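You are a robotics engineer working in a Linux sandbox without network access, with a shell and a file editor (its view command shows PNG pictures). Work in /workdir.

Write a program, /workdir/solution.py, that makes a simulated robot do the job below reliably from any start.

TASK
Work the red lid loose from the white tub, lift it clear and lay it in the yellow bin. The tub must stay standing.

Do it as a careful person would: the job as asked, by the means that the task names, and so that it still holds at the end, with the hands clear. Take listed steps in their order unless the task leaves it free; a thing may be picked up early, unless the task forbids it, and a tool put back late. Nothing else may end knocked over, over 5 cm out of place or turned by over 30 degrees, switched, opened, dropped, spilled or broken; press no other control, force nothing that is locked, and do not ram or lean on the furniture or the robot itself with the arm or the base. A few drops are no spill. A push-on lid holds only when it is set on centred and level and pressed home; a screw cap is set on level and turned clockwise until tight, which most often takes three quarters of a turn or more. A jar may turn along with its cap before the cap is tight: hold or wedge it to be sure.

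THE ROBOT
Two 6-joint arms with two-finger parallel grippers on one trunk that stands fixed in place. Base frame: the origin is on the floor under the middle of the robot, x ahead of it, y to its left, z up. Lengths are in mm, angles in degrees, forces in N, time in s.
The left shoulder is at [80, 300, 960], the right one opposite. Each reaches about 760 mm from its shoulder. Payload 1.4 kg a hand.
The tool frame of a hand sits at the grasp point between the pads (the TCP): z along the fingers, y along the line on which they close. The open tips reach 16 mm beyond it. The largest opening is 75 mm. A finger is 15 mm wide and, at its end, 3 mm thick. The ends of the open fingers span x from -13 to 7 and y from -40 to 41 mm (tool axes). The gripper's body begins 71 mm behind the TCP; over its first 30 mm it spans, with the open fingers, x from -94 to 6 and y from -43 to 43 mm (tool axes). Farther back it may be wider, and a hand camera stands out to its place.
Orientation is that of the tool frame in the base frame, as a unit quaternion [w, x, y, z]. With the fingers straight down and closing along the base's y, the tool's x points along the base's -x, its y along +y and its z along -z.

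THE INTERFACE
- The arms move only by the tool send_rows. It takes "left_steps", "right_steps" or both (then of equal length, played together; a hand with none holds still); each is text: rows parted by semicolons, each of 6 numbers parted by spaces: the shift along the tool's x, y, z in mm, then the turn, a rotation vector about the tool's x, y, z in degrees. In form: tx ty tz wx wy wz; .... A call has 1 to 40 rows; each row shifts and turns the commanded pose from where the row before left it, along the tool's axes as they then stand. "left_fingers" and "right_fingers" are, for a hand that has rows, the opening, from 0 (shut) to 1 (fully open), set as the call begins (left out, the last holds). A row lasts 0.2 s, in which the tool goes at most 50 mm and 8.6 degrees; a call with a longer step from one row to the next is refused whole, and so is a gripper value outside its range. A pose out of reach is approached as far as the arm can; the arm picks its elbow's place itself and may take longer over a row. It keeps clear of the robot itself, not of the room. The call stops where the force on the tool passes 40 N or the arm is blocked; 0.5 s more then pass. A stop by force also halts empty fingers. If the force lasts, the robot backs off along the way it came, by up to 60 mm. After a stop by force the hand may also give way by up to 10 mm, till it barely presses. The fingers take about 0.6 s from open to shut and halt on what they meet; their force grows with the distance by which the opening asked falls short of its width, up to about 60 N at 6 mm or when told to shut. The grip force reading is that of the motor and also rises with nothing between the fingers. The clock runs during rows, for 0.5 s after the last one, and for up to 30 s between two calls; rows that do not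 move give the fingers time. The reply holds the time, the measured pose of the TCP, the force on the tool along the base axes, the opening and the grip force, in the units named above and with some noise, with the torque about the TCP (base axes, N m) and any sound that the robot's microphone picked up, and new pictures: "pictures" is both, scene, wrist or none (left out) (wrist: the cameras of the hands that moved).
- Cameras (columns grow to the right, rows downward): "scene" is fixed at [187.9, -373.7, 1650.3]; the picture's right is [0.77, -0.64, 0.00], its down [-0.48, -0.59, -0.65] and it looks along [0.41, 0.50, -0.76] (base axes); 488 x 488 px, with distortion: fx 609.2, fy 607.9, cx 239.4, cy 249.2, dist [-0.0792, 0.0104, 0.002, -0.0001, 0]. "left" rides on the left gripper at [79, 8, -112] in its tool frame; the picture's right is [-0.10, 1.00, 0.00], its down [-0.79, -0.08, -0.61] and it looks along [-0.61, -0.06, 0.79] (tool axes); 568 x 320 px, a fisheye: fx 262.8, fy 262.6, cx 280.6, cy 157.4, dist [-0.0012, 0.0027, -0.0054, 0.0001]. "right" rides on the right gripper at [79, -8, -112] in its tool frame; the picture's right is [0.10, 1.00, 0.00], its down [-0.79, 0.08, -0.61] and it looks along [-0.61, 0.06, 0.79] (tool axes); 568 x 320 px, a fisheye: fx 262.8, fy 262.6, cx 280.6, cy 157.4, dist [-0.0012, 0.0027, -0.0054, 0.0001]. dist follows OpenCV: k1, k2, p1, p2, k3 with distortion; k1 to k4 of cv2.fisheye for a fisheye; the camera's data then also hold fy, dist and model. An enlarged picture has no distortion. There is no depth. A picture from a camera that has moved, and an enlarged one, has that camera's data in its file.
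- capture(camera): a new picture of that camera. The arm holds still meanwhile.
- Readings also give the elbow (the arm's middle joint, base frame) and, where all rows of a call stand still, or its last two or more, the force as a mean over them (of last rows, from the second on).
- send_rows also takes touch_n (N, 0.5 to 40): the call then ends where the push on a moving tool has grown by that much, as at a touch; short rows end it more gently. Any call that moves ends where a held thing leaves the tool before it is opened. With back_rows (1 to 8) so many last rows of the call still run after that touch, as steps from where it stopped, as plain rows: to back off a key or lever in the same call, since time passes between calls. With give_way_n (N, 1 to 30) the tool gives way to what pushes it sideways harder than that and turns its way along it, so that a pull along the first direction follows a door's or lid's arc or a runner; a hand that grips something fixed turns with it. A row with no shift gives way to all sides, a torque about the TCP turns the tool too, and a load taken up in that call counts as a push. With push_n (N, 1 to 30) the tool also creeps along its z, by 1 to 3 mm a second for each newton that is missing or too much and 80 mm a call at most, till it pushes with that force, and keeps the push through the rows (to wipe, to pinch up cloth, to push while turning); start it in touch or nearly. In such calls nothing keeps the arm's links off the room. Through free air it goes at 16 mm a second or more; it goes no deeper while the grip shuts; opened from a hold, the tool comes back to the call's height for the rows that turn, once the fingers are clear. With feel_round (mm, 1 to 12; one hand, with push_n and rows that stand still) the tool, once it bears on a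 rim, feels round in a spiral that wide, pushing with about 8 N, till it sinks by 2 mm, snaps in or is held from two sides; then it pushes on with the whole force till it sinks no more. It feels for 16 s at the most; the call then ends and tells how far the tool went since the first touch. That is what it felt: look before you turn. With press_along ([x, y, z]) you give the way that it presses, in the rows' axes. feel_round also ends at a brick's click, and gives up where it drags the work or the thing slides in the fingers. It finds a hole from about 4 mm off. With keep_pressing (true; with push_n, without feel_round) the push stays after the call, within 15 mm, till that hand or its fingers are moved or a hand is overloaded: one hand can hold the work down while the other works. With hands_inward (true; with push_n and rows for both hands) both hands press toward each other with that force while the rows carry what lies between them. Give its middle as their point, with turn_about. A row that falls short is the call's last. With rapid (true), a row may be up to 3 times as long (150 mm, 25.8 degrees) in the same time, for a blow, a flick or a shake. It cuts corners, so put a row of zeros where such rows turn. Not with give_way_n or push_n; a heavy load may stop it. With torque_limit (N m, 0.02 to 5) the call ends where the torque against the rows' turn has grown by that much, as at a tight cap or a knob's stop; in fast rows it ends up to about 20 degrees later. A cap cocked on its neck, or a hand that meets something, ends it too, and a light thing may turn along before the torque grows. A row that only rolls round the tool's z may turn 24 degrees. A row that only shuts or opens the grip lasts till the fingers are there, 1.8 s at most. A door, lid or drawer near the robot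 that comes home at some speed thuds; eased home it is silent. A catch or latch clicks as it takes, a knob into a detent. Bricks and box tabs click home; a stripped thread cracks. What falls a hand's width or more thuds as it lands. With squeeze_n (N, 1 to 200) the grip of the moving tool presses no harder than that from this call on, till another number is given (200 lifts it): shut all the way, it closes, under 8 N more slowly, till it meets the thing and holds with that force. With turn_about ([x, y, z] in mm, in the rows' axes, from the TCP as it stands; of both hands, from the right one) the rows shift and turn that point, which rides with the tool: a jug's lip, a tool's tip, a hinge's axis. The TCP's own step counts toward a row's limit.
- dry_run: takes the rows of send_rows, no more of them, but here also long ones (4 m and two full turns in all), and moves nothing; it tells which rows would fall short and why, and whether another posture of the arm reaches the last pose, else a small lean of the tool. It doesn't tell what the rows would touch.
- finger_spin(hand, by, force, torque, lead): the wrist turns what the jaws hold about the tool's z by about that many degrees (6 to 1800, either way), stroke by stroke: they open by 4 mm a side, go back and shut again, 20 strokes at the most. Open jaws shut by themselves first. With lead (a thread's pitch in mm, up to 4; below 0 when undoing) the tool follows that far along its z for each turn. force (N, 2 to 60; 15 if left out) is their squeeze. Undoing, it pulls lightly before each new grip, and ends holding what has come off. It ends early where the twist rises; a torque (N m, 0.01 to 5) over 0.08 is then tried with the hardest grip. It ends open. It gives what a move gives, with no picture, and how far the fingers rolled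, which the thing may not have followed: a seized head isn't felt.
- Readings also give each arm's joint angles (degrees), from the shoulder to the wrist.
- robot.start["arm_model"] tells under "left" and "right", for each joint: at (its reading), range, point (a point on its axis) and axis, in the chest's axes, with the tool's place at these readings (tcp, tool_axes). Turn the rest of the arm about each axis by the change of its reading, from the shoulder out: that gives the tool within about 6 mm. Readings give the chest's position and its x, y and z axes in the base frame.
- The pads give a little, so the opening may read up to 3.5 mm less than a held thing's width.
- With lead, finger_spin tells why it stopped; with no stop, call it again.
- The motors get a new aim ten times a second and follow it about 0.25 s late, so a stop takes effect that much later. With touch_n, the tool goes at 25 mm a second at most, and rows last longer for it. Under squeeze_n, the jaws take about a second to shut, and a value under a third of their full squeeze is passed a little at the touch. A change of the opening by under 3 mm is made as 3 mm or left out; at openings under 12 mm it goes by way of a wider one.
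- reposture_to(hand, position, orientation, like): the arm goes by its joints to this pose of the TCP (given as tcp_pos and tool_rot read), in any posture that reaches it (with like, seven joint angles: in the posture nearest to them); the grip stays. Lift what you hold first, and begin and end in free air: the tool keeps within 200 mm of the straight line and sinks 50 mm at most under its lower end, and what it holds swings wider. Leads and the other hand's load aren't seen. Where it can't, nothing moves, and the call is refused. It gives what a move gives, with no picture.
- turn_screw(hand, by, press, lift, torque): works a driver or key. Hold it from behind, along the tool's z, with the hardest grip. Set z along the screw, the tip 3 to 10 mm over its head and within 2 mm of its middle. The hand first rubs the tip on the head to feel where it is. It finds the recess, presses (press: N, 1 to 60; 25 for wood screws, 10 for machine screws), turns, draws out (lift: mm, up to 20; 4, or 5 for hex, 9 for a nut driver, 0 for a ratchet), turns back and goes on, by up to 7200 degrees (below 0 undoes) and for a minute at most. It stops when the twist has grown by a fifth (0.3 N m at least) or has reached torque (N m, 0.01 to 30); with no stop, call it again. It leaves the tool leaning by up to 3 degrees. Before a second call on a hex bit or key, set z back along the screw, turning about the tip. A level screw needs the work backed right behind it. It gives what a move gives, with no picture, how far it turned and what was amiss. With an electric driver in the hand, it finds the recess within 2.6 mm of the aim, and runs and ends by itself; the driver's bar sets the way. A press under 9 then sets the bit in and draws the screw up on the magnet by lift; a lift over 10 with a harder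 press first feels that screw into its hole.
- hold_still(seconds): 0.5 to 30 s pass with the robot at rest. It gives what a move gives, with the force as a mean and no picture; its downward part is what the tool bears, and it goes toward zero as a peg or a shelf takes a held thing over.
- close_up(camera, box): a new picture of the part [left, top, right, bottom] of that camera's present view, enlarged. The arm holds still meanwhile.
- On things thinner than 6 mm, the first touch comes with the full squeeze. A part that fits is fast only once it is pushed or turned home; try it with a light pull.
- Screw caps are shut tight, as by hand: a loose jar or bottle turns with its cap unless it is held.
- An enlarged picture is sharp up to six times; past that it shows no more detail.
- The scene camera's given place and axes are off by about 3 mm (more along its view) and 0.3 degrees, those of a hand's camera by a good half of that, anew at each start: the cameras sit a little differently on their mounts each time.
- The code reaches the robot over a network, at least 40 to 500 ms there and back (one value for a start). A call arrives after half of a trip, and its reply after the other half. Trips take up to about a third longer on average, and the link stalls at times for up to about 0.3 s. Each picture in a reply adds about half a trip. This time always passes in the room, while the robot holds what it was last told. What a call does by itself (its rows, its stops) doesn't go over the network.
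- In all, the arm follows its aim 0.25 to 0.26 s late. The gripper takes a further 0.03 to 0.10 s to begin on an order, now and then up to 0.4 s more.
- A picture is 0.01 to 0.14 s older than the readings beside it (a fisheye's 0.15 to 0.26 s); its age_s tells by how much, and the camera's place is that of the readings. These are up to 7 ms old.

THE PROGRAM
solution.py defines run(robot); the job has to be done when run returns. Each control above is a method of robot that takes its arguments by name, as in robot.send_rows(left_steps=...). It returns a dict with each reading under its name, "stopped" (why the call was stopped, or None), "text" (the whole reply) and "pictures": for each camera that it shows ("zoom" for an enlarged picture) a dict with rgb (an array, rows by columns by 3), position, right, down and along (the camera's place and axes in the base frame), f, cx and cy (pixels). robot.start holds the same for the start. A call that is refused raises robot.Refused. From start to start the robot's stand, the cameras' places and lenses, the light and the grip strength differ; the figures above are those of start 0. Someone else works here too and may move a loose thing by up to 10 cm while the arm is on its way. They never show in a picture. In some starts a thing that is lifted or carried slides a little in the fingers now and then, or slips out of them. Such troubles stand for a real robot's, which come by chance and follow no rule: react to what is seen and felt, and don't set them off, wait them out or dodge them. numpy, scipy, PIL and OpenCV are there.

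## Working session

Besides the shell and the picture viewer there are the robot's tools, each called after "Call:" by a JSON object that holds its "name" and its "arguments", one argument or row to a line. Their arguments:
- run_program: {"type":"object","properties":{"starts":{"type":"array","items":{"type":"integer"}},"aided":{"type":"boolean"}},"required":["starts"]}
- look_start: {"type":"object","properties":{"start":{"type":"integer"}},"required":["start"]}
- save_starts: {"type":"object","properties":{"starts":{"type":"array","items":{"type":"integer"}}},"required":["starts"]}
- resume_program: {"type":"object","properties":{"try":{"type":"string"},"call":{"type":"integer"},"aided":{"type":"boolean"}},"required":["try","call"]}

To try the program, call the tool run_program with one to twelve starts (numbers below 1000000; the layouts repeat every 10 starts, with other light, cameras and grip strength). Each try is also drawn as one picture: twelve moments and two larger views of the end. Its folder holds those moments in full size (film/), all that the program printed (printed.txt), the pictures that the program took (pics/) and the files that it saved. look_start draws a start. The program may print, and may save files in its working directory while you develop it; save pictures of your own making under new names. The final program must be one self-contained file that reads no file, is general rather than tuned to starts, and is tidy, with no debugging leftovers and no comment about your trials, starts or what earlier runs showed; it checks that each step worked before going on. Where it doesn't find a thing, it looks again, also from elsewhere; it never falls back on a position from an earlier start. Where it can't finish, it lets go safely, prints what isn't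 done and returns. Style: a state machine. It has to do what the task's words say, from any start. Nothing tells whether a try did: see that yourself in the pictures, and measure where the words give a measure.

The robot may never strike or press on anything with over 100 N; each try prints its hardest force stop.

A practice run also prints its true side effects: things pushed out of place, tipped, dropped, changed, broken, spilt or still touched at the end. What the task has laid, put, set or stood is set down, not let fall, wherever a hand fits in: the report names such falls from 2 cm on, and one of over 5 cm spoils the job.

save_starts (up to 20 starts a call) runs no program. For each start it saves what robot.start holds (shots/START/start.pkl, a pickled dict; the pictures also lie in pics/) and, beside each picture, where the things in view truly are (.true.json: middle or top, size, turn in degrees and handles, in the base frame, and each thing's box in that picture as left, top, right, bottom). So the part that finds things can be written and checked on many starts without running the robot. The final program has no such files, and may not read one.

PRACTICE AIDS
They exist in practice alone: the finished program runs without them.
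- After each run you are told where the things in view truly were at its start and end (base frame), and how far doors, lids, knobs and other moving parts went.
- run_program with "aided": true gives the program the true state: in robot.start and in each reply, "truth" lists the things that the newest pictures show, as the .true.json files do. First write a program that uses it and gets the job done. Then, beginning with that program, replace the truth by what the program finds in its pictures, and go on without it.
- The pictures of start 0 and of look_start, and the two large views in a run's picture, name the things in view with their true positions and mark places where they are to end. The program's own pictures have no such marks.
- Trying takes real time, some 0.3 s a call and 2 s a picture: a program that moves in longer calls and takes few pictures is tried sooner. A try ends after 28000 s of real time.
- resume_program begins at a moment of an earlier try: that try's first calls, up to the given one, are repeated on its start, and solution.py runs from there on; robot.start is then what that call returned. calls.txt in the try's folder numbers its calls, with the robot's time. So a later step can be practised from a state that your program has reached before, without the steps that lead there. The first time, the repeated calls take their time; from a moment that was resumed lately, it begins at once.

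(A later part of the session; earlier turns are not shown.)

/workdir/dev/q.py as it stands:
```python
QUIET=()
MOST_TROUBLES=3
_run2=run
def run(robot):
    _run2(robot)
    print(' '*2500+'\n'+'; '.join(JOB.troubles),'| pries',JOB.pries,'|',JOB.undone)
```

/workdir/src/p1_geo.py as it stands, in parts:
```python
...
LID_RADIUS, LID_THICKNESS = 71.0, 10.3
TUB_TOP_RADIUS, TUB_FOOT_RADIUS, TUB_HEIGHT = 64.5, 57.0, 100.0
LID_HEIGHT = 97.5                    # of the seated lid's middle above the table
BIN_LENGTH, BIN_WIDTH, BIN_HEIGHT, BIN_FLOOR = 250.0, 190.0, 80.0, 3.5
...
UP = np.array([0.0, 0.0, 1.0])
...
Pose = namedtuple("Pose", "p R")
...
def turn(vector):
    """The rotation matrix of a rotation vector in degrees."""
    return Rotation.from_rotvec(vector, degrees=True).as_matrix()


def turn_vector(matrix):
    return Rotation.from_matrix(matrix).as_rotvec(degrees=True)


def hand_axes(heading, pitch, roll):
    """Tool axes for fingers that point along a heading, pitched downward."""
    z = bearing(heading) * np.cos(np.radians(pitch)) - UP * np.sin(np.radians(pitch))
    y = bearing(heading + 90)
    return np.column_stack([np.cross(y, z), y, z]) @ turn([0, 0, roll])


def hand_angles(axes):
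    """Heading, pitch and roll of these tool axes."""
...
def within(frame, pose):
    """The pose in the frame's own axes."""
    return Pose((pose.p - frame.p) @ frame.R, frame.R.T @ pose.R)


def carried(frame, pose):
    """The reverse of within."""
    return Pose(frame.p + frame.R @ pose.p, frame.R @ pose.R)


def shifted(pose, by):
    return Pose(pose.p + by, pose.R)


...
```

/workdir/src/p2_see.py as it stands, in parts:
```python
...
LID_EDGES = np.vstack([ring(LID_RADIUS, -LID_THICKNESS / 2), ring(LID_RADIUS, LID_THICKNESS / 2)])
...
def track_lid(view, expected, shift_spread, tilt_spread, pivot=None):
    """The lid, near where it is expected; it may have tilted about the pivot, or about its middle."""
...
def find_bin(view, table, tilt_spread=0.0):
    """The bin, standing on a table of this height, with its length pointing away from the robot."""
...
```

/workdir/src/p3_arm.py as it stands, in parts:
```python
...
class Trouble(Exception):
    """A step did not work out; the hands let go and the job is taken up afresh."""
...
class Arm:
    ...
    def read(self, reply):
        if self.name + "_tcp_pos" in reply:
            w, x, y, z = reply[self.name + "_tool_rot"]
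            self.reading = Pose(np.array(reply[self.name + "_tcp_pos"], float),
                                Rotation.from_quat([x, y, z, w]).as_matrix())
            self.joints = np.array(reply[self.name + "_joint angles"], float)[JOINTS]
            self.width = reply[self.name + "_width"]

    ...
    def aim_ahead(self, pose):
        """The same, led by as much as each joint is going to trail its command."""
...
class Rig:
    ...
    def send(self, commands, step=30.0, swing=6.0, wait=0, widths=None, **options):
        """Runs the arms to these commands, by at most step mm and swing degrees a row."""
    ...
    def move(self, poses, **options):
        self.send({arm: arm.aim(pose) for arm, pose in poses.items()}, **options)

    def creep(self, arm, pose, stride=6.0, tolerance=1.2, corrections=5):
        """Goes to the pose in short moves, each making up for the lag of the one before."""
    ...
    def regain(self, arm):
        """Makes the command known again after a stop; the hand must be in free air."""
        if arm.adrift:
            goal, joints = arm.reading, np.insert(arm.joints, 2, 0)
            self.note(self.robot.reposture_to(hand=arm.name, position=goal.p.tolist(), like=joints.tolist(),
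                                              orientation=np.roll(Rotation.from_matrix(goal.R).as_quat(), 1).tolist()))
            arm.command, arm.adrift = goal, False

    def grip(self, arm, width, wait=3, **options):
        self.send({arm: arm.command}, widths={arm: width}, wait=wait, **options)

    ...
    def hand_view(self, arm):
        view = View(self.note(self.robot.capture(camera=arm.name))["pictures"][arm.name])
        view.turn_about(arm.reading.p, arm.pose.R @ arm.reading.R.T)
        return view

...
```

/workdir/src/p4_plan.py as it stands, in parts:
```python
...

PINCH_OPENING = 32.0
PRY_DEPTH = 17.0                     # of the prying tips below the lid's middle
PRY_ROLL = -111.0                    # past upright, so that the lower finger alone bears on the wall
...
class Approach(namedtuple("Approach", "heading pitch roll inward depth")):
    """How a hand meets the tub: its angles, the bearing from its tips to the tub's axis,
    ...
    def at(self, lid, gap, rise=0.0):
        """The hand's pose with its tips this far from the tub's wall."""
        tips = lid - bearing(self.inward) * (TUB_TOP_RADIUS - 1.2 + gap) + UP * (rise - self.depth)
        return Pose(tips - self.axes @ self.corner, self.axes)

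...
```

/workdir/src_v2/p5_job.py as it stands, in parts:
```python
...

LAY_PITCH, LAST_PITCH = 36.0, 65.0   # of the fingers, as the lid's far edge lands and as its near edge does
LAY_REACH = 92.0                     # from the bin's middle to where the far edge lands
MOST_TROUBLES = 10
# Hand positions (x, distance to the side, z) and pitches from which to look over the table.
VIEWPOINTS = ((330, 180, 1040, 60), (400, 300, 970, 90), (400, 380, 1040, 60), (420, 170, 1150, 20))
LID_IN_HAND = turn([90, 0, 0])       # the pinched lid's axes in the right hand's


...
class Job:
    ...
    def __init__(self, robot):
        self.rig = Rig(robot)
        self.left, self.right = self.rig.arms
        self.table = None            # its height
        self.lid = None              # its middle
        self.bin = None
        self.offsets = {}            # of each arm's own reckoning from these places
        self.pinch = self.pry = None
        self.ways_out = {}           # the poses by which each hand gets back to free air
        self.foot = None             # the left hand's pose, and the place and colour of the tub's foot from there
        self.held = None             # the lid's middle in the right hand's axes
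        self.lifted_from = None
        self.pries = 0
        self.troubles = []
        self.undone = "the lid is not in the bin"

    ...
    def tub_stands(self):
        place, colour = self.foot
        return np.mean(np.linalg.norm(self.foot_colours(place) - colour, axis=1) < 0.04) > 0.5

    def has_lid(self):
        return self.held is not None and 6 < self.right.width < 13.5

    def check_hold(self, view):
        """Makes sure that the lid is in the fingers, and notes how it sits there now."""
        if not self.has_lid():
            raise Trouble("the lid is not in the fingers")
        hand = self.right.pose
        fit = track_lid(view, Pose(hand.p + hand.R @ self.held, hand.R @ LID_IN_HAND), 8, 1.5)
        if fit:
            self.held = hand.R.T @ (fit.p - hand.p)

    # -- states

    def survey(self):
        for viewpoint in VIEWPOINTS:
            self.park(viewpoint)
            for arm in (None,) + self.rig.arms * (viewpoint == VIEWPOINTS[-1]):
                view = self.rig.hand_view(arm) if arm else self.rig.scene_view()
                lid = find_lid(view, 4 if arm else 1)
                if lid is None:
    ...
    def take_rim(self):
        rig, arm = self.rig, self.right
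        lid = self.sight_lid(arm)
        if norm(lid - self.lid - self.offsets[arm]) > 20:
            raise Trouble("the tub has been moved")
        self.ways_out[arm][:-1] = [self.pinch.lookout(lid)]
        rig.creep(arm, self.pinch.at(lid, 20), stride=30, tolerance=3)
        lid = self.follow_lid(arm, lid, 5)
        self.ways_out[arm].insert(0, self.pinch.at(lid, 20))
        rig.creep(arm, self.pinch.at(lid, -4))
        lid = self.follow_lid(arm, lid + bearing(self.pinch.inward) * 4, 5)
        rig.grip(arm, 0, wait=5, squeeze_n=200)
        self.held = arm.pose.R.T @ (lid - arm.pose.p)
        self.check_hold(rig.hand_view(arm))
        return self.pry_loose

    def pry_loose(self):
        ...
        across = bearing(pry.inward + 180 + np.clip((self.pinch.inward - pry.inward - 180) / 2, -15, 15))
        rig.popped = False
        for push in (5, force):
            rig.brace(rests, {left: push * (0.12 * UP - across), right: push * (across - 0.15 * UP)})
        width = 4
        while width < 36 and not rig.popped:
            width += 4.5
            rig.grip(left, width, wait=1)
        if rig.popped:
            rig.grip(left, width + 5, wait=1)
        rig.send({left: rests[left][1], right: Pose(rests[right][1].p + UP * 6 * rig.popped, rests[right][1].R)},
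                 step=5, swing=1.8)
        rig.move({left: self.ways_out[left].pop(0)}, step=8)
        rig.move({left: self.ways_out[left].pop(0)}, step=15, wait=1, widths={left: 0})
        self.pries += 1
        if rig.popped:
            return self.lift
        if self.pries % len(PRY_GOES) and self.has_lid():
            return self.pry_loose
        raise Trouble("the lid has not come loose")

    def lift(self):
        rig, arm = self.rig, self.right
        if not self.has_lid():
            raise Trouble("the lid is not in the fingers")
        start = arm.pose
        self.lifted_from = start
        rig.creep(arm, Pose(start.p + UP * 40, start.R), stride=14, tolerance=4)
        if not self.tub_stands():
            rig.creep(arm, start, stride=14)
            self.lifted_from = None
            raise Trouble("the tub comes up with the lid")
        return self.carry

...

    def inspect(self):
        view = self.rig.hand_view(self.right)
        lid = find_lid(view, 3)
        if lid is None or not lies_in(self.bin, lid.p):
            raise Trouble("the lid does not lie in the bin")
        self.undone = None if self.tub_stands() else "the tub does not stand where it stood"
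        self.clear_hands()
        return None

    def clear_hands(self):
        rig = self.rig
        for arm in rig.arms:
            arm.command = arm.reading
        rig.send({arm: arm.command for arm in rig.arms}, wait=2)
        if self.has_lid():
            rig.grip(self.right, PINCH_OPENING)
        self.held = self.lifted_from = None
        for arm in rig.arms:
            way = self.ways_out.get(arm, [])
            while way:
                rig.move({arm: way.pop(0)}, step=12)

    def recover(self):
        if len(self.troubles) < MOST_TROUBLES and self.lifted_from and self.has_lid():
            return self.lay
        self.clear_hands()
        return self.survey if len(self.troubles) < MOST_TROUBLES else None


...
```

```bash
cd /workdir; python3 - <<'E'
s=open('src/p5_job.py').read()
def sub(a,b):
    global s
    assert s.count(a)==1,(a,s.count(a)); s=s.replace(a,b)
def between(a,b,new):
    global s
    i=s.index(a); j=s.index(b,i); s=s[:i]+new+s[j:]
between('LAY_PITCH, LAST','MOST_TROUBLES','''LAY_PITCH = 36.0                     # of the fingers, as the lid's far edge lands
LAY_REACH = 95.0                     # from the bin's middle to where that edge lands
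# Stages of letting the near edge down: the fingers' pitch and opening, the lid's tilt,
# and how far the lower finger still reaches under it.
LETTING_DOWN = ((43, 20, 32, 25), (50, 33, 26, 23), (57, 44, 19, 20), (64, 52, 12, 14), (70, 56, 4, 2))
''')
sub("self.held = None             # the lid's middle in the right hand's axes","self.held = None             # the lid's pose in the right hand's axes")
between('    def check_hold','    # -- states','''    def check_hold(self, view):
        """Makes sure that the lid is in the fingers, and notes how it sits there now."""
        if not self.has_lid():
            raise Trouble("the lid is not in the fingers")
        hand = self.right.pose
        fit = track_lid(view, carried(hand, self.held), 5, 5, pivot=hand.p)
        if fit:
            self.held = within(hand, fit)

    def low_point(self, axes):
        """The held lid's lowest point, from the TCP of a hand with these axes."""
        lid = carried(Pose(0, axes), self.held)
        edges = lid.p + LID_EDGES @ lid.R.T
        return edges[np.argmin(edges[:, 2])]

''')
sub('''        self.held = arm.pose.R.T @ (lid - arm.pose.p)
        self.check_hold(rig.hand_view(arm))
        return self.pry_loose
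''','''        self.held = within(arm.pose, Pose(lid, np.eye(3)))
        self.check_hold(rig.hand_view(arm))
        self.seat = carried(arm.pose, self.held).p
        return self.pry_loose
''')
sub("        self.lifted_from = None\n        self.pries","        self.seat = None             # the seated lid's middle, by the right arm's reckoning\n        self.lifted_from = None\n        self.pries")
between('        if rig.popped:\n            rig.grip(left, width + 5','        rig.move({left: self.ways_out[left].pop(0)}, step=8)','''        rig.send({left: rests[left][1], right: shifted(rests[right][1], UP * 6 * rig.popped)},
                 step=15, swing=5, widths={left: width + 4})
''')
sub('''        if rig.popped:
            return self.lift
''','''        if rig.popped:
            return self.draw_aside
''')
between('    def lift(self):','    def inspect','''    def draw_aside(self):
        """Sets the loose lid down so that it juts out over the tub, where the fingers can take more of it."""
        rig, arm = self.rig, self.right
        axes = self.pinch.axes
        for _ in range(4):
            self.check_hold(rig.hand_view(arm))
            over_rim = arm.pose.p[2] + self.low_point(arm.pose.R)[2] - (self.seat[2] + TUB_HEIGHT - LID_HEIGHT)
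            if over_rim > 4:
                break
            rig.creep(arm, Pose(arm.pose.p + UP * min(22, 9 - over_rim), axes), stride=11, tolerance=2.5)
        else:
            raise Trouble("the lid does not come clear of the tub")
        if not self.tub_stands():
            rig.creep(arm, Pose(self.seat - axes @ self.held.p, axes), stride=11, tolerance=2.5)
            raise Trouble("the tub comes up with the lid")
        aside = Pose(arm.pose.p - axes[:, 2] * OVERHANG, axes)
        rig.creep(arm, aside, stride=18, tolerance=2.5)
        aside.p[2] = self.seat[2] + RESTING_RISE
        rig.creep(arm, aside, stride=11, tolerance=2, corrections=1)
        self.lid = arm.pose.p + axes @ self.held.p
        self.held = None
        self.ways_out[arm][0] = shifted(aside, -axes[:, 2] * 20)
        for width in (20, 32, WIDE_OPENING):
            rig.grip(arm, width, wait=1)
        return self.take_hold

    def take_hold(self):
        rig, arm = self.rig, self.right
        axes = self.pinch.axes
        fit = track_lid(rig.hand_view(arm), Pose(self.lid - UP * 3, turn(8 * axes[:, 0])), 6, 5)
        if fit is None:
            raise Trouble("the lid is not where it was")
        goal = fit.p - axes @ DEEP_HOLD
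        goal[2] = self.seat[2] + RESTING_RISE
        rig.creep(arm, Pose(goal, axes), stride=10, tolerance=2)
        for width in (32, 20, 0):
            rig.grip(arm, width, wait=1 if width else 4)
        self.held = within(arm.pose, Pose(np.r_[fit.p[:2], arm.pose.p[2]], np.eye(3)))
        self.check_hold(rig.hand_view(arm))
        return self.lift

    def lift(self):
        rig, arm = self.rig, self.right
        self.lifted_from = arm.pose
        rig.creep(arm, shifted(arm.pose, UP * 55), stride=28, tolerance=8)
        self.check_hold(rig.hand_view(arm))
        if not self.tub_stands():
            raise Trouble("the tub does not stand where it stood")
        return self.carry

    def laying(self, height, pitch=LAY_PITCH):
        """The hand's pose in which the held lid's lowest point is this high over the bin's floor."""
        along = self.bin.R[:, 0]
        axes = hand_axes(np.degrees(np.arctan2(along[1], along[0])), pitch, -90)
        lid = carried(Pose(0, axes), self.held)
        ahead = np.max((lid.p + LID_EDGES @ lid.R.T - lid.p) @ along)
        p = self.bin.p + along * (LAY_REACH - ahead) - lid.p
        p[2] = self.bin.p[2] + BIN_FLOOR + height - self.low_point(axes)[2]
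        return Pose(p, axes)

    def carry(self):
        rig, arm = self.rig, self.right
        self.bin = shifted(self.bin, self.offsets[arm])
        rig.move({arm: self.laying(150, 0)}, step=20, swing=4)
        self.ways_out[arm] = []
        rig.move({arm: self.laying(105)}, step=20, swing=4, wait=1)
        return self.lay

    def lay(self):
        rig, arm = self.rig, self.right
        view = rig.hand_view(arm)
        self.check_hold(view)
        seen = find_bin(view, self.bin.p[2], 1.0)
        if seen is None:
            raise Trouble("the bin is not under the hand")
        self.bin = Pose(seen.p, turn([0, 0, turn_vector(seen.R)[2]]))
        self.ways_out[arm] = [self.laying(105)]
        rig.creep(arm, self.laying(35), stride=25, tolerance=3)
        self.check_hold(rig.hand_view(arm))
        down = self.laying(1)
        rig.creep(arm, down, stride=12, tolerance=2.5, corrections=1)
        along, heading = self.bin.R[:, 0], hand_angles(down.R)[0]
        beside = self.held.p[0]
        chord = LID_RADIUS + np.sqrt(max(0, LID_RADIUS ** 2 - max(0, abs(beside) - 6) ** 2))
        far_edge = self.bin.p + along * LAY_REACH + UP * BIN_FLOOR - down.R[:, 0] * beside
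        self.held = self.lifted_from = None
        for pitch, width, tilt, overlap in LETTING_DOWN:
            axes = hand_axes(heading, pitch, -90)
            near_edge = far_edge + chord * (UP * np.sin(np.radians(tilt)) - along * np.cos(np.radians(tilt)))
            pose = Pose(near_edge - axes @ [0, width / 2, 16 - overlap], axes)
            rig.send({arm: arm.aim_ahead(pose)}, step=4, swing=1.8, widths={arm: width})
        rig.creep(arm, shifted(pose, -along * 6), tolerance=4, corrections=0)
        rig.move({arm: shifted(pose, -along * 6 - pose.R[:, 2] * 25)}, step=6)
        rig.move({arm: shifted(pose, UP * 90 - pose.R[:, 2] * 50)}, step=20, wait=1)
        self.ways_out[arm] = []
        return self.inspect

''')
between('    def clear_hands','    def recover','''    def clear_hands(self):
        rig = self.rig
        rig.send({arm: arm.reading for arm in rig.arms}, step=15, swing=5, wait=2)
        if self.held is not None:
            rig.grip(self.right, PINCH_OPENING)
        self.held = self.lifted_from = None
        for arm in rig.arms:
            way = self.ways_out.get(arm, [])
            while way:
                rig.move({arm: way.pop(0)}, step=12)
            rig.regain(arm)

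''')
sub("LID_IN_HAND = turn([90, 0, 0])       # the pinched lid's axes in the right hand's\n","")
open('src/p5_job.py','w').write(s)
s=open('src/p4_plan.py').read()
sub('''PINCH_OPENING = 32.0
''','''PINCH_OPENING, WIDE_OPENING = 32.0, 50.0
OVERHANG = 36.0                      # by which the loose lid is drawn aside
RESTING_RISE = 8.0                   # of a lid that lies level on the tub's rim above a seated one
DEEP_HOLD = np.array([-28.0, 0.0, 49.0])     # the lid's middle in the hand's axes, for carrying
''')
open('src/p4_plan.py','w').write(s)
E
python3 - <<'E'
exec(open('/workdir/dev/tv.py').read())
print(hand_axes(0,0,-90))
A=Approach(45,0,-90,80,0.); P=A.at(np.zeros(3),0); print(within(P,Pose(np.zeros(3),np.eye(3))).p)
A=Approach(50,0,-90,75,0.); P=A.at(np.zeros(3),0); print(within(P,Pose(np.zeros(3),np.eye(3))).p)
print(turn(8*hand_axes(0,0,-90)[:,0])@[1,0,0])
E
dev/build.sh dev/q.py
```

```text
[[-0.  0.  1.]
 [-1.  0.  0.]
 [-0. -1.  0.]]
[-40.3   0.   67.9]
[-30.8   0.   73.4]
[ 1.  -0.   0.1]
1014 solution.py
```

Call:
{"name": "run_program", "arguments": {
  "starts": [4,6],
  "aided": true
}}

```text
start 4: the program ran to its end; ended at 126 s after 119 calls; force stops 0; side effects: none; picture: runs/030_start4/film.png
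truly, at the start (base frame, mm): stock tub middle [600.0, 100.0, 850.0], turned 90.0 degrees; dispatch bin middle [640.0, -170.0, 840.0], turned 90.0 degrees; stock tub lid middle [600.0, 100.0, 898.0], turned 90.0 degrees; cut lining piece middle [659.0, 411.0, 800.0], its own corners [[805.0, 264.0, 800.0], [786.0, 564.0, 800.0], [523.0, 554.0, 800.0], [541.0, 254.0, 800.0]], 100% lying open; top thread cupboard drawer middle [621.0, 350.0, 630.0], slid to 0.0 (shut 0.0, open 308.0); sealer timer middle [385.0, -685.0, 901.0], turned to 0.0 degrees (shut 0.0, open 180.0); impulse sealer cord middle [698.0, -552.0, 895.0]
truly, at the end (base frame, mm): stock tub middle [598.0, 104.0, 850.0], turned 93.0 degrees; dispatch bin middle [640.0, -170.0, 840.0], turned 90.0 degrees; stock tub lid middle [660.0, -174.0, 809.0], turned 45.0 degrees; cut lining piece middle [659.0, 411.0, 800.0], its own corners [[805.0, 264.0, 800.0], [786.0, 564.0, 800.0], [523.0, 554.0, 800.0], [542.0, 254.0, 800.0]], 100% lying open; impulse sealer cord middle [698.0, -552.0, 895.0]; top thread cupboard drawer middle [621.0, 350.0, 630.0], slid to 0.0 (shut 0.0, open 308.0); impulse sealer plug middle [888.0, -520.0, 1020.0], turned -90.0 degrees
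truly, parts that move: top thread cupboard drawer slides from 0 (shut) to 308 (open) mm: 0 at the start, 0 to 0 on the way, 0 at the end; sealer timer turns from 0 (shut) to 180 (open) degrees: 0 at the start, 0 to 0 on the way, 0 at the end; right thread cupboard door turns from 0 (shut) to 108 (open) degrees: 0 at the start, 0 to 0 on the way, 0 at the end
                                                                                                                                                                                                                                                                                                                                                                                                                                                                                                                                                                                                                                                                                                                                                                                                                                                                                                                                                                                                                                                                                                                                                                                                                                                                                                                                                                                                                                                                                                                                                                                                                                                                                                                                                                                                                                                                                                                                                                                                                                                                                                                      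                                                                                                                                                                                                                                                                                                                                                                                                                                                           
 | pries 2 | None

start 6: the program ran to its end; ended at 142 s after 95 calls; force stops 0; side effects: none; picture: runs/030_start6/film.png
truly, at the start (base frame, mm): stock tub middle [650.0, 50.0, 850.0], turned 90.0 degrees; dispatch bin middle [690.0, -220.0, 840.0], turned 90.0 degrees; cut lining piece middle [709.0, 361.0, 800.0], its own corners [[855.0, 214.0, 800.0], [836.0, 514.0, 800.0], [573.0, 504.0, 800.0], [591.0, 204.0, 800.0]], 100% lying open; stock tub lid middle [650.0, 50.0, 898.0], turned 90.0 degrees; top thread cupboard drawer middle [671.0, 300.0, 630.0], slid to 0.0 (shut 0.0, open 308.0); sealer timer middle [435.0, -735.0, 901.0], turned to 0.0 degrees (shut 0.0, open 180.0)
truly, at the end (base frame, mm): stock tub middle [649.0, 55.0, 850.0], turned 91.0 degrees; dispatch bin middle [694.0, -221.0, 840.0], turned 90.0 degrees; stock tub lid middle [709.0, -221.0, 809.0], turned 44.0 degrees; cut lining piece middle [709.0, 361.0, 800.0], its own corners [[855.0, 214.0, 800.0], [836.0, 514.0, 800.0], [573.0, 504.0, 800.0], [591.0, 204.0, 800.0]], 100% lying open; impulse sealer cord middle [748.0, -602.0, 895.0]; top thread cupboard drawer middle [671.0, 300.0, 630.0], slid to 0.0 (shut 0.0, open 308.0); impulse sealer plug middle [938.0, -570.0, 1020.0], turned -90.0 degrees
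truly, parts that move: top thread cupboard drawer slides from 0 (shut) to 308 (open) mm: 0 at the start, 0 to 0 on the way, 0 at the end; sealer timer turns from 0 (shut) to 180 (open) degrees: 0 at the start, 0 to 0 on the way, 0 at the end; right thread cupboard door turns from 0 (shut) to 108 (open) degrees: 0 at the start, 0 to 0 on the way, 0 at the end
                                                                                                                                                                                                                                                                                                                                                                                                                                                                                                                                                                                                                                                                                                                                                                                                                                                                                                                                                                                                                                                                                                                                                                                                                                                                                                                                                                                                                                                                                                                                                                                                                                                                                                                                                                                                                                                                                                                                                                                                                                                                                                                      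                                                                                                                                                                                                                                                                                                                                                                                                                                                           
 | pries 1 | None
```

```bash
cd /workdir; sed -i "s/print(' '\*2500+'\\\\n'+/print('\\\\n'*40+/" dev/q.py; cat dev/q.py; grep -v "capture" runs/030_start4/printed.txt | cut -c1-150 | sed -n '40,175p' | sed 's/ e\[[^]]*\]//'
```

```text
QUIET=()
MOST_TROUBLES=3
_run2=run
def run(robot):
    _run2(robot)
    print('\n'*40+'; '.join(JOB.troubles),'| pries',JOB.pries,'|',JOB.undone)
         track_lid [600.2 102.4 901. ] rot[ 0.1 -0.6  0. ] cost 5.6 mis 0.23 seen 0.63
[31] 28s creep<pry_loose l p[609.9 196.5 882.9] a[ -70.4    0.1 -110.7] F[ 5.7  0.7 -2.4] w0.0 g40
[32] 29s creep<pry_loose l p[609.3 190.6 881.5] a[ -70.    -0.1 -110.9] F[ 4.5  0.8 -3.6] w0.0 g40
[33] 30s creep<pry_loose l p[609.4 186.5 881.3] a[ -70.    -0.1 -110.8] F[ 1.7  0.7 -1.8] w0.0 g40
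[34] 31s creep<pry_loose l p[608.8 182.5 880.8] a[ -70.1    0.  -111.2] F[ 5.   0.1 -2.8] w0.0 g40
[35] 33s brace<pry_loose l p[607.  179.5 879.7] a[ -70.4    0.2 -111.5] F[0.  4.5 0.2] w0.0 g40
[35] 33s brace<pry_loose r p[568.7  30.6 918.1] a[ 45.6  -0.1 -90. ] F[-0.9 -4.6  1.1] w9.8 g60
      T  lid [600 102 898] t0 y90
[36] 35s brace<pry_loose l p[606.2 177.8 879.8] a[ -70.9    0.2 -111.4] F[-2.7  7.1  0.2] w0.0 g40
[36] 35s brace<pry_loose r p[567.6  33.  917.9] a[ 45.9  -0.1 -90. ] F[-1.8 -9.5  1.9] w9.8 g60
      T  tub [599 102 850] t0 y90 lid [599 102 898] t0 y90
[37] 36s grip<pry_loose l p[606.7 178.2 883. ] a[ -71.1   -0.1 -110.6] F[-0.7  9.2  0.9] w7.9 g1
      T  tub [599 102 851] t0 y90 lid [599 102 899] t0 y90
[38] 37s grip<pry_loose l p[606.9 178.2 883. ] a[ -71.1   -0.2 -110.7] F[-0.6  8.6 -0.1] w11.8 g0
      T  tub [599 102 850] t0 y91 lid [599 102 898] t0 y90
[39] 38s grip<pry_loose l p[606.6 178.8 882.2] a[ -70.8   -0.1 -110.7] F[-0.2  9.7  0.7] w17.3 g0
      T  tub [599 102 852] t0 y91 lid [599 102 899] t0 y91
[40] 40s grip<pry_loose l p[606.7 178.9 881.8] a[ -70.8   -0.1 -110.7] F[-2.1  9.   0.6] w22.3 g0
      T  tub [599 103 853] t1 y91 lid [599 102 901] t1 y91
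[41] 41s grip<pry_loose l p[606.9 179.  881.4] a[ -70.8   -0.1 -110.6] F[-2.4  9.1 -0.2] w25.9 g0
      T  tub [599 103 854] t1 y91 lid [598 102 901] t1 y91
[42] 42s grip<pry_loose l p[607.1 179.3 881.2] a[ -70.7   -0.1 -110.4] F[-1.4  8.9 -0.8] w30.7 g0
      T  tub [598 103 855] t1 y91 lid [598 102 903] t1 y91
[43] 43s grip<pry_loose l p[607.4 179.6 878.4] a[ -70.6    0.2 -110.8] F[ 1.6  9.7 -1.3] w35.5 g0
      T  tub [598 104 854] t1 y92 lid [598 103 902] t1 y91
[44] 44s grip<pry_loose l p[607.3 179.6 877. ] a[ -70.3    0.4 -110.6] F[ 2.5  9.2 -2.9] w40.1 g0
      T  tub [598 104 855] t2 y92 lid [597 103 902] t2 y91
[45] 46s pry_loose l p[609.6 183.6 877.3] a[ -69.6    0.2 -110.8] F[-3.7  0.3  2.2] w44.2 g0
[45] 46s pry_loose r p[570.2  27.1 919.2] a[ 45.   -0.3 -90. ] F[0.4 0.3 0. ] w9.8 g60
      T  tub [599 103 853] t1 y91 lid [598 101 901] t1 y91
[46] 47s move<pry_loose l p[613.  202.2 885.7] a[ -70.     0.  -110.6] F[-5.7 -1.4  2.9] w44.2 g0
      T  tub [598 102 851] t1 y91 lid [598 101 899] t1 y91
[47] 49s move<pry_loose l p[539.8 206.2 937.5] a[-70.2   4.1 -90.4] F[ 5.  -0.2 -0.9] w0.0 g45
      T  tub [598 103 851] t1 y91 lid [598 102 899] t1 y91
         find_lid [599.5 102.9 901.5] rot[0.3 0.2 0. ] cost 10.4 mis 0.26 seen 0.99
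[50] 51s creep<pry_loose l p[557.6 206.7 926.1] a[-70.1   3.  -95. ] F[-4.2 -0.6 -0.7] w0.0 g45
[51] 52s creep<pry_loose l p[576.7 208.7 915.4] a[ -70.     1.9 -100.3] F[-2.   1.2  2.9] w0.0 g44
         track_lid [595.1 101.  902.8] rot[0.1 0.1 0. ] cost 9.2 mis 0.31 seen 0.85
[53] 53s creep<pry_loose l p[592.6 204.7 900.7] a[ -70.1    0.7 -105.3] F[-5.  -0.1 -0.3] w0.0 g45
[54] 54s creep<pry_loose l p[606.8 203.  884.4] a[ -70.3    0.  -110.4] F[-6.3 -0.3  3.4] w0.0 g44
         track_lid [597.7 104.1 902.2] rot[ 0.1 -0.5  0. ] cost 4.9 mis 0.21 seen 0.63
[56] 55s creep<pry_loose l p[607.8 198.5 885.7] a[ -70.3    0.  -110.2] F[ 2.   1.2 -1. ] w0.0 g45
[57] 56s creep<pry_loose l p[605.8 193.4 882.4] a[ -70.    0. -111.] F[ 4.5  0.7 -2.3] w0.0 g44
[58] 57s creep<pry_loose l p[605.9 188.6 883.9] a[ -70.1   -0.2 -111. ] F[ 2.4 -0.2 -2.2] w0.0 g44
[59] 58s creep<pry_loose l p[607.  184.5 882. ] a[ -69.6    0.1 -111.1] F[ 4.1  1.2 -3.7] w0.0 g44
[60] 59s creep<pry_loose l p[606.5 183.6 883. ] a[ -69.9    0.1 -111.2] F[ 2.4  0.3 -2.4] w0.0 g44
[61] 61s brace<pry_loose l p[604.8 180.  882.6] a[ -70.6    0.2 -111.2] F[-0.5  3.4 -1.3] w0.0 g44
[61] 61s brace<pry_loose r p[568.6  30.7 918. ] a[ 45.7  -0.  -90.1] F[ 0.2 -4.3  2.3] w9.8 g61
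      T  tub [598 103 851] t1 y92
[62] 64s brace<pry_loose l p[603.2 177.2 882.8] a[ -71.1   -0.2 -111.3] F[ 1.3 10.6 -1.4] w0.0 g44
[62] 64s brace<pry_loose r p[566.8  34.5 918.1] a[ 46.3  -0.1 -90.1] F[ -1.4 -11.7   1.9] w9.8 g60
      T  lid [597 102 899] t1 y91
[63] 65s grip<pry_loose l p[603.3 177.9 884.1] a[ -71.2    0.  -110.9] F[ 2.5 10.7 -1.9] w7.9 g0
      T  tub [597 103 850] t0 y92 lid [597 103 898] t0 y92
[64] 66s grip<pry_loose l p[602.9 178.  882.8] a[ -71.3    0.2 -110.6] F[ 2.8 10.9 -2.5] w12.5 g0
[65] 68s grip<pry_loose l p[602.7 178.1 882.4] a[ -71.3   -0.  -110.9] F[ 1.  11.6 -1.6] w16.8 g0
      T  tub [597 103 851] t0 y92 lid [597 103 899] t0 y92
[66] 69s grip<pry_loose l p[601.8 177.7 881.9] a[ -71.5    0.1 -110.8] F[ 2.9 11.5 -2.1] w21.8 g0
     | heard: pop
      T  tub [596 102 851] t1 y93 lid [596 103 901] t1 y92
[67] 70s pry_loose l p[605.  183.4 883.4] a[ -70.3    0.1 -111. ] F[ 0.8  0.3 -1.5] w25.9 g0
[67] 70s pry_loose r p[570.8  26.5 922.7] a[ 45.   -0.5 -90.1] F[-1.8  0.1  0.6] w9.8 g60
      T  tub [596 101 851] t1 y94 lid [598 102 904] t1 y92
[68] 72s move<pry_loose l p[610.6 204.5 888.6] a[ -69.5   -0.  -110.6] F[-5.9 -1.6  2. ] w25.9 g0
      T  tub [596 103 850] t0 y94
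[69] 74s move<pry_loose l p[540.  209.8 939.9] a[-70.1   3.9 -90.3] F[ 3.1 -0.1 -0.6] w0.0 g47
         track_lid [585.1 103.8 924.3] rot[ 1.6 -0.6  0. ] cost 11.9 mis 0.32 seen 1.03
[71] 75s creep<draw_aside r p[571.   27.6 922.9] a[ 45.    0.5 -89.9] F[ 2.3  1.9 -2.7] w9.8 g60
      T  tub [598 102 850] t0 y93 lid [598 102 902] t1 y92
[72] 76s creep<draw_aside r p[570.8  26.5 937. ] a[ 44.8   0.3 -89.9] F[ 3.9  1.9 -3.5] w9.8 g60
      T  tub [598 103 850] t0 y93 lid [598 101 916] t1 y91
         track_lid [586.2 101.9 936.3] rot[ 5.3  0.7 -0.3] cost 25.6 mis 0.72 seen 0.91
[74] 77s creep<draw_aside r p[571.9  26.  941.3] a[ 44.8   0.1 -90. ] F[ 2.6  1.6 -3. ] w9.8 g60
      T  lid [599 101 921] t1 y91
         track_lid None
[77] 79s creep<draw_aside r p[560.2  13.6 943.1] a[ 44.9   0.1 -90.1] F[ 2.7  2.1 -2.5] w9.8 g60
      T  lid [586  90 923] t1 y92
[78] 80s creep<draw_aside r p[545.5   0.8 941.7] a[ 44.8  -0.  -90.1] F[ 2.7  4.1 -0.5] w9.8 g60
      T  lid [571  78 922] t1 y91
[79] 81s creep<draw_aside r p[547.    0.2 935. ] a[ 44.9  -0.5 -89.9] F[-4.3 -1.5  0. ] w9.8 g60
      T  lid [573  77 917] t1 y92
[80] 82s creep<draw_aside r p[545.9   1.7 925.5] a[ 45.4   0.3 -90. ] F[-2.6 -1.7  3.3] w9.8 g60
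      T  lid [571  78 906] t1 y92
[81] 84s creep<draw_aside r p[547.2  -0.  929.2] a[ 44.9  -0.2 -90.1] F[-0.4 -0.9 -4. ] w9.8 g60
      T  lid [573  77 909] t1 y92
[82] 85s grip<draw_aside r p[547.1   0.1 929.1] a[ 44.9  -0.2 -90.1] F[-0.7 -0.5 -0.5] w19.9 g0
      T  lid [573  77 905] t1 y92
[83] 86s grip<draw_aside r p[547.3  -0.2 929.2] a[ 44.7  -0.3 -90.1] F[-0.9 -0.9 -1.6] w31.9 g0
      T  lid [573  76 903] t5 y92
[84] 87s grip<draw_aside r p[547.2   0.1 929.3] a[ 44.6  -0.3 -90.2] F[-0.8  0.2 -1. ] w49.9 g0
      T  lid [573  76 902] t8 y92
         track_lid [561.4  77.2 922.6] rot[ 6.  -5.9 -0. ] cost 7.3 mis 0.30 seen 0.99
[86] 89s creep<take_hold r p[547.9   8.2 929.4] a[ 44.9  -0.5 -90. ] F[-1.6 -2.   2. ] w49.9 g0
      T  tub [598 104 850] t0 y93 lid [575  80 902] t8 y91
[87] 90s creep<take_hold r p[547.4  15.6 928.1] a[ 44.9  -0.5 -90. ] F[-2.4 -2.2  2.6] w49.9 g0
[88] 91s creep<take_hold r p[546.9  23.4 925.6] a[ 44.8   0.6 -89.8] F[-1.1 -0.7  0.1] w49.9 g0
[89] 92s grip<take_hold r p[547.3  23.6 925.4] a[ 44.8   0.7 -89.9] F[-1.2 -2.   1.3] w31.9 g0
      T  lid [575  81 903] t7 y91
[90] 93s grip<take_hold r p[547.2  23.6 925.1] a[ 44.8   0.6 -89.8] F[-2.2 -1.9  3. ] w19.9 g0
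      T  lid [575  81 904] t3 y91
[91] 95s grip<take_hold r p[547.2  23.7 927.2] a[ 44.8   0.2 -90. ] F[-1.1 -2.8  2.7] w9.6 g60
      T  lid [575  81 906] t1 y91
         track_lid [561.2  83.5 927.2] rot[0.6 0.4 0. ] cost 11.4 mis 0.38 seen 1.04
[93] 96s creep<lift r p[548.1  23.9 951.9] a[ 44.8   0.6 -90.1] F[ 3.5  2.5 -3.6] w9.6 g60
      T  lid [575  81 929] t2 y91
[94] 98s creep<lift r p[547.3  24.2 980.7] a[ 44.9   0.5 -89.9] F[ 3.9  3.2 -4.4] w9.4 g60
      T  lid [574  82 958] t2 y91
         track_lid [560.5  83.8 980.3] rot[0.3 0.9 0.1] cost 9.2 mis 0.40 seen 1.03
[97] 101s move<carry r p[ 601.2 -198.2  981.5] a[  0.2  -0.2 -89.8] F[-2.   0.   0.3] w9.4 g60
      T  lid [ 671 -166  963] t2 y46
[98] 104s move<carry r p[ 623.6 -199.3 1007.5] a[ -0.4  35.6 -90.1] F[-0.6  0.  -0.4] w9.4 g60
      T  lid [ 671 -170  957] t37 y52
         track_lid [ 667.5 -167.1  975.9] rot[-14.3  33.9 -44.1] cost 11.9 mis 0.32 seen 1.00
         find_bin [ 633.9 -166.9  816.6] rot[-0.7  0.7 -1.2] cost 30.5 mis 0.37 seen 0.95
[100] 105s creep<lay r p[ 623.9 -198.6  981.7] a[ -0.6  35.9 -90.2] F[0.5 0.1 1.9] w9.4 g60
      T  lid [ 671 -170  931] t38 y52
[101] 106s creep<lay r p[ 624.  -199.1  957.5] a[ -1.   35.7 -90.2] F[-0.2 -0.6  1.8] w9.4 g60
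      T  lid [ 672 -172  907] t37 y52
[102] 107s creep<lay r p[ 624.9 -199.   932. ] a[ -1.1  36.2 -89.9] F[0.3 0.4 2.2] w9.4 g60
      T  lid [ 673 -171  882] t38 y52
      T  lid [ 673 -171  881] t38 y52
         track_lid [ 669.3 -165.5  899.1] rot[-14.5  34.9 -44.9] cost 16.8 mis 0.37 seen 1.02
[104] 108s creep<lay r p[ 624.2 -200.   921. ] a[ -1.1  36.2 -89.9] F[-0.8 -0.3  0.6] w9.4 g60
      T  lid [ 672 -172  870] t38 y52
[105] 109s creep<lay r p[ 624.2 -200.   910.4] a[ -1.3  36.2 -90.1] F[-2.2 -1.9  1.1] w9.4 g60
      T  lid [ 672 -173  860] t38 y52
[106] 110s creep<lay r p[ 625.5 -201.4  901.7] a[ -1.5  35.9 -90. ] F[-0.3  0.3  2.1] w9.4 g60
      T  lid [ 674 -173  852] t38 y52
[107] 112s lay r p[ 625.5 -202.4  893.5] a[ -1.2  43.1 -90.2] F[-6.2 -2.   0.7] w20.4 g0
      T  lid [ 670 -173  847] t34 y51
[108] 113s lay r p[ 623.4 -202.   885.7] a[ -1.3  50.  -90. ] F[-9.1 -2.5  0.5] w33.4 g0
      T  lid [ 668 -173  842] t28 y49
[109] 115s lay r p[ 621.  -200.8  872.4] a[ -0.9  57.1 -89.6] F[-1.6  0.4  0.2] w44.4 g0
      T  lid [ 664 -173  834] t21 y47
[110] 116s lay r p[ 616.9 -202.3  861.4] a[ -1.7  63.9 -90.2] F[-7.1 -2.5 -0.6] w52.3 g0
      T  lid [ 662 -174  824] t12 y46
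```

```bash
cd /workdir; cat > dev/pp.sh <<'E'
#!/bin/bash
# usage: pp.sh run from to
grep -v "capture" /workdir/runs/$1/printed.txt | grep -v '^$' | sed 's/ e\[[^]]*\]//; s/  */ /g; s/\[ /[/g' | cut -c1-150 | awk -v a=$2 -v b=$3 '/^\[[0-9]+\]/{n=substr($1,2)+0} n>=a&&n<=b'
E
chmod +x dev/pp.sh; dev/pp.sh 030_start4 110 200; echo; dev/pp.sh 030_start6 32 200 | grep -v "creep<"
```

```text
[110] 116s lay r p[616.9 -202.3 861.4] a[-1.7 63.9 -90.2] F[-7.1 -2.5 -0.6] w52.3 g0
 T lid [662 -174 824] t12 y46
[111] 118s lay r p[615.3 -200.6 853.4] a[-0.7 70. -89.3] F[-7.6 -2.1 -0.6] w56.4 g0
 T lid [660 -174 809] t0 y45
[112] 119s creep<lay r p[611.2 -200.1 849.9] a[-0.9 70.1 -89.5] F[8.3 2.8 -0.4] w56.4 g0
[113] 120s creep<lay r p[609.1 -200. 853.2] a[-1.5 69.8 -90.3] F[6.6 1.8 -0.2] w56.4 g0
[114] 121s move<lay r p[599.7 -202.3 867.9] a[-1.8 70.4 -90.6] F[6.7 1.9 -0.7] w56.4 g0
[115] 123s move<lay r p[597.2 -201.5 992.4] a[-0.8 69.4 -89.6] F[-9.9 -4.4 -3.4] w56.4 g0
 find_lid [665. -164.7 813.4] rot[-2.1 1. 0. ] cost 2.9 mis 0.18 seen 0.99
[118] 125s clear_hands<inspect l p[539.5 210.5 940.5] a[-70. 4. -90.4] F[-0.1 0.3 -0.5] w0.0 g46
[118] 125s clear_hands<inspect r p[597. -202.1 997. ] a[-0.4 69.2 -89.1] F[-7.4 -2.5 -2.5] w56.4 g0
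[119] 126s move<clear_hands l p[511.7 226.5 990.6] a[-49.7 28.2 -82.3] F[2.2 0.6 -2. ] w0.0 g46
Done.
 
 | pries 2 | None

 T tub [650 54 851] t1 y90
[36] 51s brace<pry_loose l p[673.7 125.1 865.6] a[-60.6 -0.1 -110.8] F[5.2 4.4 -2.5] w0.0 g39
[36] 51s brace<pry_loose r p[626.2 -15.4 913.1] a[45.6 -0.4 -90.3] F[1.8 -3.5 0.1] w10.1 g50
 T tub [648 56 851] t0 y90 lid [648 56 898] t1 y90
[37] 54s brace<pry_loose l p[672.2 123.8 865.4] a[-61. -0.2 -110.6] F[3.2 9.5 -1.7] w0.0 g39
[37] 54s brace<pry_loose r p[624.9 -12.6 912.9] a[46. -0.4 -90.4] F[2.1 -7.3 0.9] w10.1 g50
 T tub [648 56 851] t0 y91 lid [648 56 898] t0 y91
[38] 55s grip<pry_loose l p[672.2 123.7 865.1] a[-61.3 -0.1 -110.8] F[-1.2 9. -1.9] w8.5 g2
 T tub [648 56 850] t0 y91
[39] 56s grip<pry_loose l p[671.8 123.6 865.3] a[-61.3 -0.1 -110.8] F[0.2 9.4 -1.9] w13.0 g0
[40] 58s grip<pry_loose l p[671.7 123.2 864.9] a[-61.5 -0.2 -110.9] F[-1.6 10.1 -0.6] w17.6 g0
 T tub [648 56 851] t1 y91 lid [648 56 899] t1 y91
[41] 60s grip<pry_loose l p[671. 123. 864.7] a[-61.7 -0. -111. ] F[8.1 8.4 -5.3] w21.2 g0
 T tub [648 56 852] t1 y91 lid [648 56 900] t1 y91
[42] 61s grip<pry_loose l p[670.1 122.5 864. ] a[-61.8 0.1 -111.1] F[2.1 9.2 -1.9] w25.7 g0
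 | heard: pop
 T tub [648 56 851] t1 y91 lid [648 56 901] t1 y90
[43] 63s pry_loose l p[673.4 128. 862.7] a[-60.5 0.2 -111.1] F[-5.7 0.2 1.3] w30.8 g0
[43] 63s pry_loose r p[628.1 -20.4 915.4] a[45. -0.5 -90.4] F[0.2 0.6 -1.9] w10.1 g49
 T tub [649 55 850] t0 y91 lid [649 55 902] t2 y90
[44] 65s move<pry_loose l p[674.8 150.5 863.2] a[-59.8 0.1 -111.1] F[-4.2 -0.4 1.3] w30.8 g0
 T lid [649 55 901] t2 y90
[45] 67s move<pry_loose l p[599.5 141.9 922.9] a[-59.8 3.7 -90.3] F[4.3 0.4 -2.9] w0.0 g39
 T lid [648 55 901] t2 y90
 T lid [649 55 901] t2 y90
 track_lid [640.2 58.7 915.7] rot[1.6 -0.9 0.3] cost 5.3 mis 0.28 seen 0.97
 T lid [648 55 902] t2 y90
 T lid [649 55 915] t2 y90
 track_lid [639.7 58.5 930.2] rot[1.7 0. 0.4] cost 10.1 mis 0.36 seen 0.98
 T lid [636 42 917] t2 y90
 T lid [622 31 916] t2 y90
 T lid [623 31 907] t2 y90
 T lid [623 30 906] t2 y90
[55] 80s grip<draw_aside r p[603.8 -47.3 920.7] a[44.9 0.1 -90.2] F[3.6 0.9 -3.2] w20.2 g0
 T lid [623 30 904] t3 y90
[56] 82s grip<draw_aside r p[603.8 -47.3 920.7] a[44.9 0.1 -90.2] F[2.4 0.4 -1.5] w32.0 g0
 T lid [623 30 902] t7 y90
[57] 83s grip<draw_aside r p[603.8 -47.4 920.7] a[44.9 0.1 -90.2] F[3.3 1.1 -1.8] w50.0 g0
 T lid [623 30 902] t8 y90
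 track_lid [615.2 32.4 916.4] rot[5.8 -6.3 0. ] cost 8.0 mis 0.35 seen 1.00
[62] 90s grip<take_hold r p[600.5 -22.1 917. ] a[44.8 0.7 -89.6] F[-1.8 -1.5 1.4] w32.0 g0
[63] 91s grip<take_hold r p[600.6 -22. 916.6] a[44.7 0.7 -89.5] F[-2.3 -1.7 1.8] w20.2 g0
 T lid [623 30 903] t5 y90
[64] 93s grip<take_hold r p[601.7 -21. 925.3] a[44.8 -1. -90.1] F[-0.4 -0.9 1.4] w8.6 g50
 T lid [624 30 908] t2 y90
 track_lid [615.2 37.2 923.7] rot[0.3 0.2 0. ] cost 14.2 mis 0.49 seen 1.02
 T lid [624 29 915] t12 y90
 T lid [623 31 950] t10 y90
 track_lid [614.1 35.1 974.1] rot[2.9 2.8 0.1] cost 26.4 mis 0.80 seen 0.87
[70] 102s move<carry r p[657.6 -244.7 984.8] a[-1.9 -0. -89.7] F[-1.5 -0.4 1.4] w8.6 g50
 T lid [716 -217 958] t11 y43
[71] 105s move<carry r p[681.5 -247.1 1004.5] a[-2.6 35.4 -90.4] F[-3.2 -0.4 -0.8] w8.6 g50
 T lid [717 -220 953] t46 y54
 track_lid [721.1 -217.9 973.6] rot[-9.4 37.5 -46.5] cost 22.1 mis 0.34 seen 0.51
 find_bin [688.1 -217.8 813. ] rot[-0.2 0.1 -0.4] cost 19.6 mis 0.30 seen 0.94
 T lid [718 -220 925] t46 y55
 T lid [719 -221 904] t46 y55
 T lid [720 -221 879] t46 y56
 track_lid [725.5 -218.3 899. ] rot[-8.9 39.2 -44. ] cost 21.2 mis 0.52 seen 0.52
 T lid [720 -221 869] t46 y56
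 T lid [721 -221 859] t46 y56
 T lid [724 -221 857] t45 y55 bin [694 -220 840] t0 y90
 T lid [725 -221 857] t44 y55 bin [695 -220 840] t0 y90
[81] 118s lay r p[676.3 -250.7 878. ] a[-0.7 45. -90.6] F[-7.6 -1.6 0.6] w19.6 g0
 T lid [716 -221 845] t30 y48
[82] 120s lay r p[675.9 -249. 880.9] a[-0.3 50.4 -89.8] F[-8.2 -1.7 0.7] w32.8 g0
 T lid [715 -220 843] t29 y47
[83] 122s lay r p[673.9 -248.4 868.9] a[-0.1 57. -89.7] F[-13.1 -2. -1.6] w43.7 g0
 T lid [714 -220 836] t22 y46
[84] 124s lay r p[671.6 -248.9 858.4] a[-0.2 64. -89.7] F[-13. -1.5 -1. ] w51.7 g0
 T lid [713 -220 828] t15 y44
[85] 126s lay r p[677.1 -247.1 864.3] a[1.4 67. -88.1] F[-2.7 1.8 1.3] w55.6 g0
 T lid [710 -220 809] t0 y44
 T lid [709 -221 809] t0 y44 bin [694 -221 840] t0 y90
[90] 134s move<lay r p[650.9 -249.1 859.9] a[-0.5 71.2 -90.1] F[10.2 1. -0.6] w55.6 g0
[91] 136s move<lay r p[629.6 -253.4 965.8] a[-0.1 69.3 -89.8] F[-3.1 -0.2 -2.5] w55.6 g0
 find_lid [719.1 -212.4 814.3] rot[-1.4 0.6 0. ] cost 3.6 mis 0.21 seen 0.99
[94] 139s clear_hands<inspect l p[598.5 140.8 924.1] a[-59.9 3.7 -90.2] F[2. 0.5 -0.9] w0.0 g38
[94] 139s clear_hands<inspect r p[629.6 -254.3 968.7] a[0.2 68.9 -89.5] F[-2.4 0.3 -0.5] w55.6 g0
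[95] 142s move<clear_hands l p[547.8 178. 991.1] a[-46. 28.1 -81.9] F[-1.5 -0.9 -2.2] w0.0 g38
Done.
 
 | pries 1 | None
```

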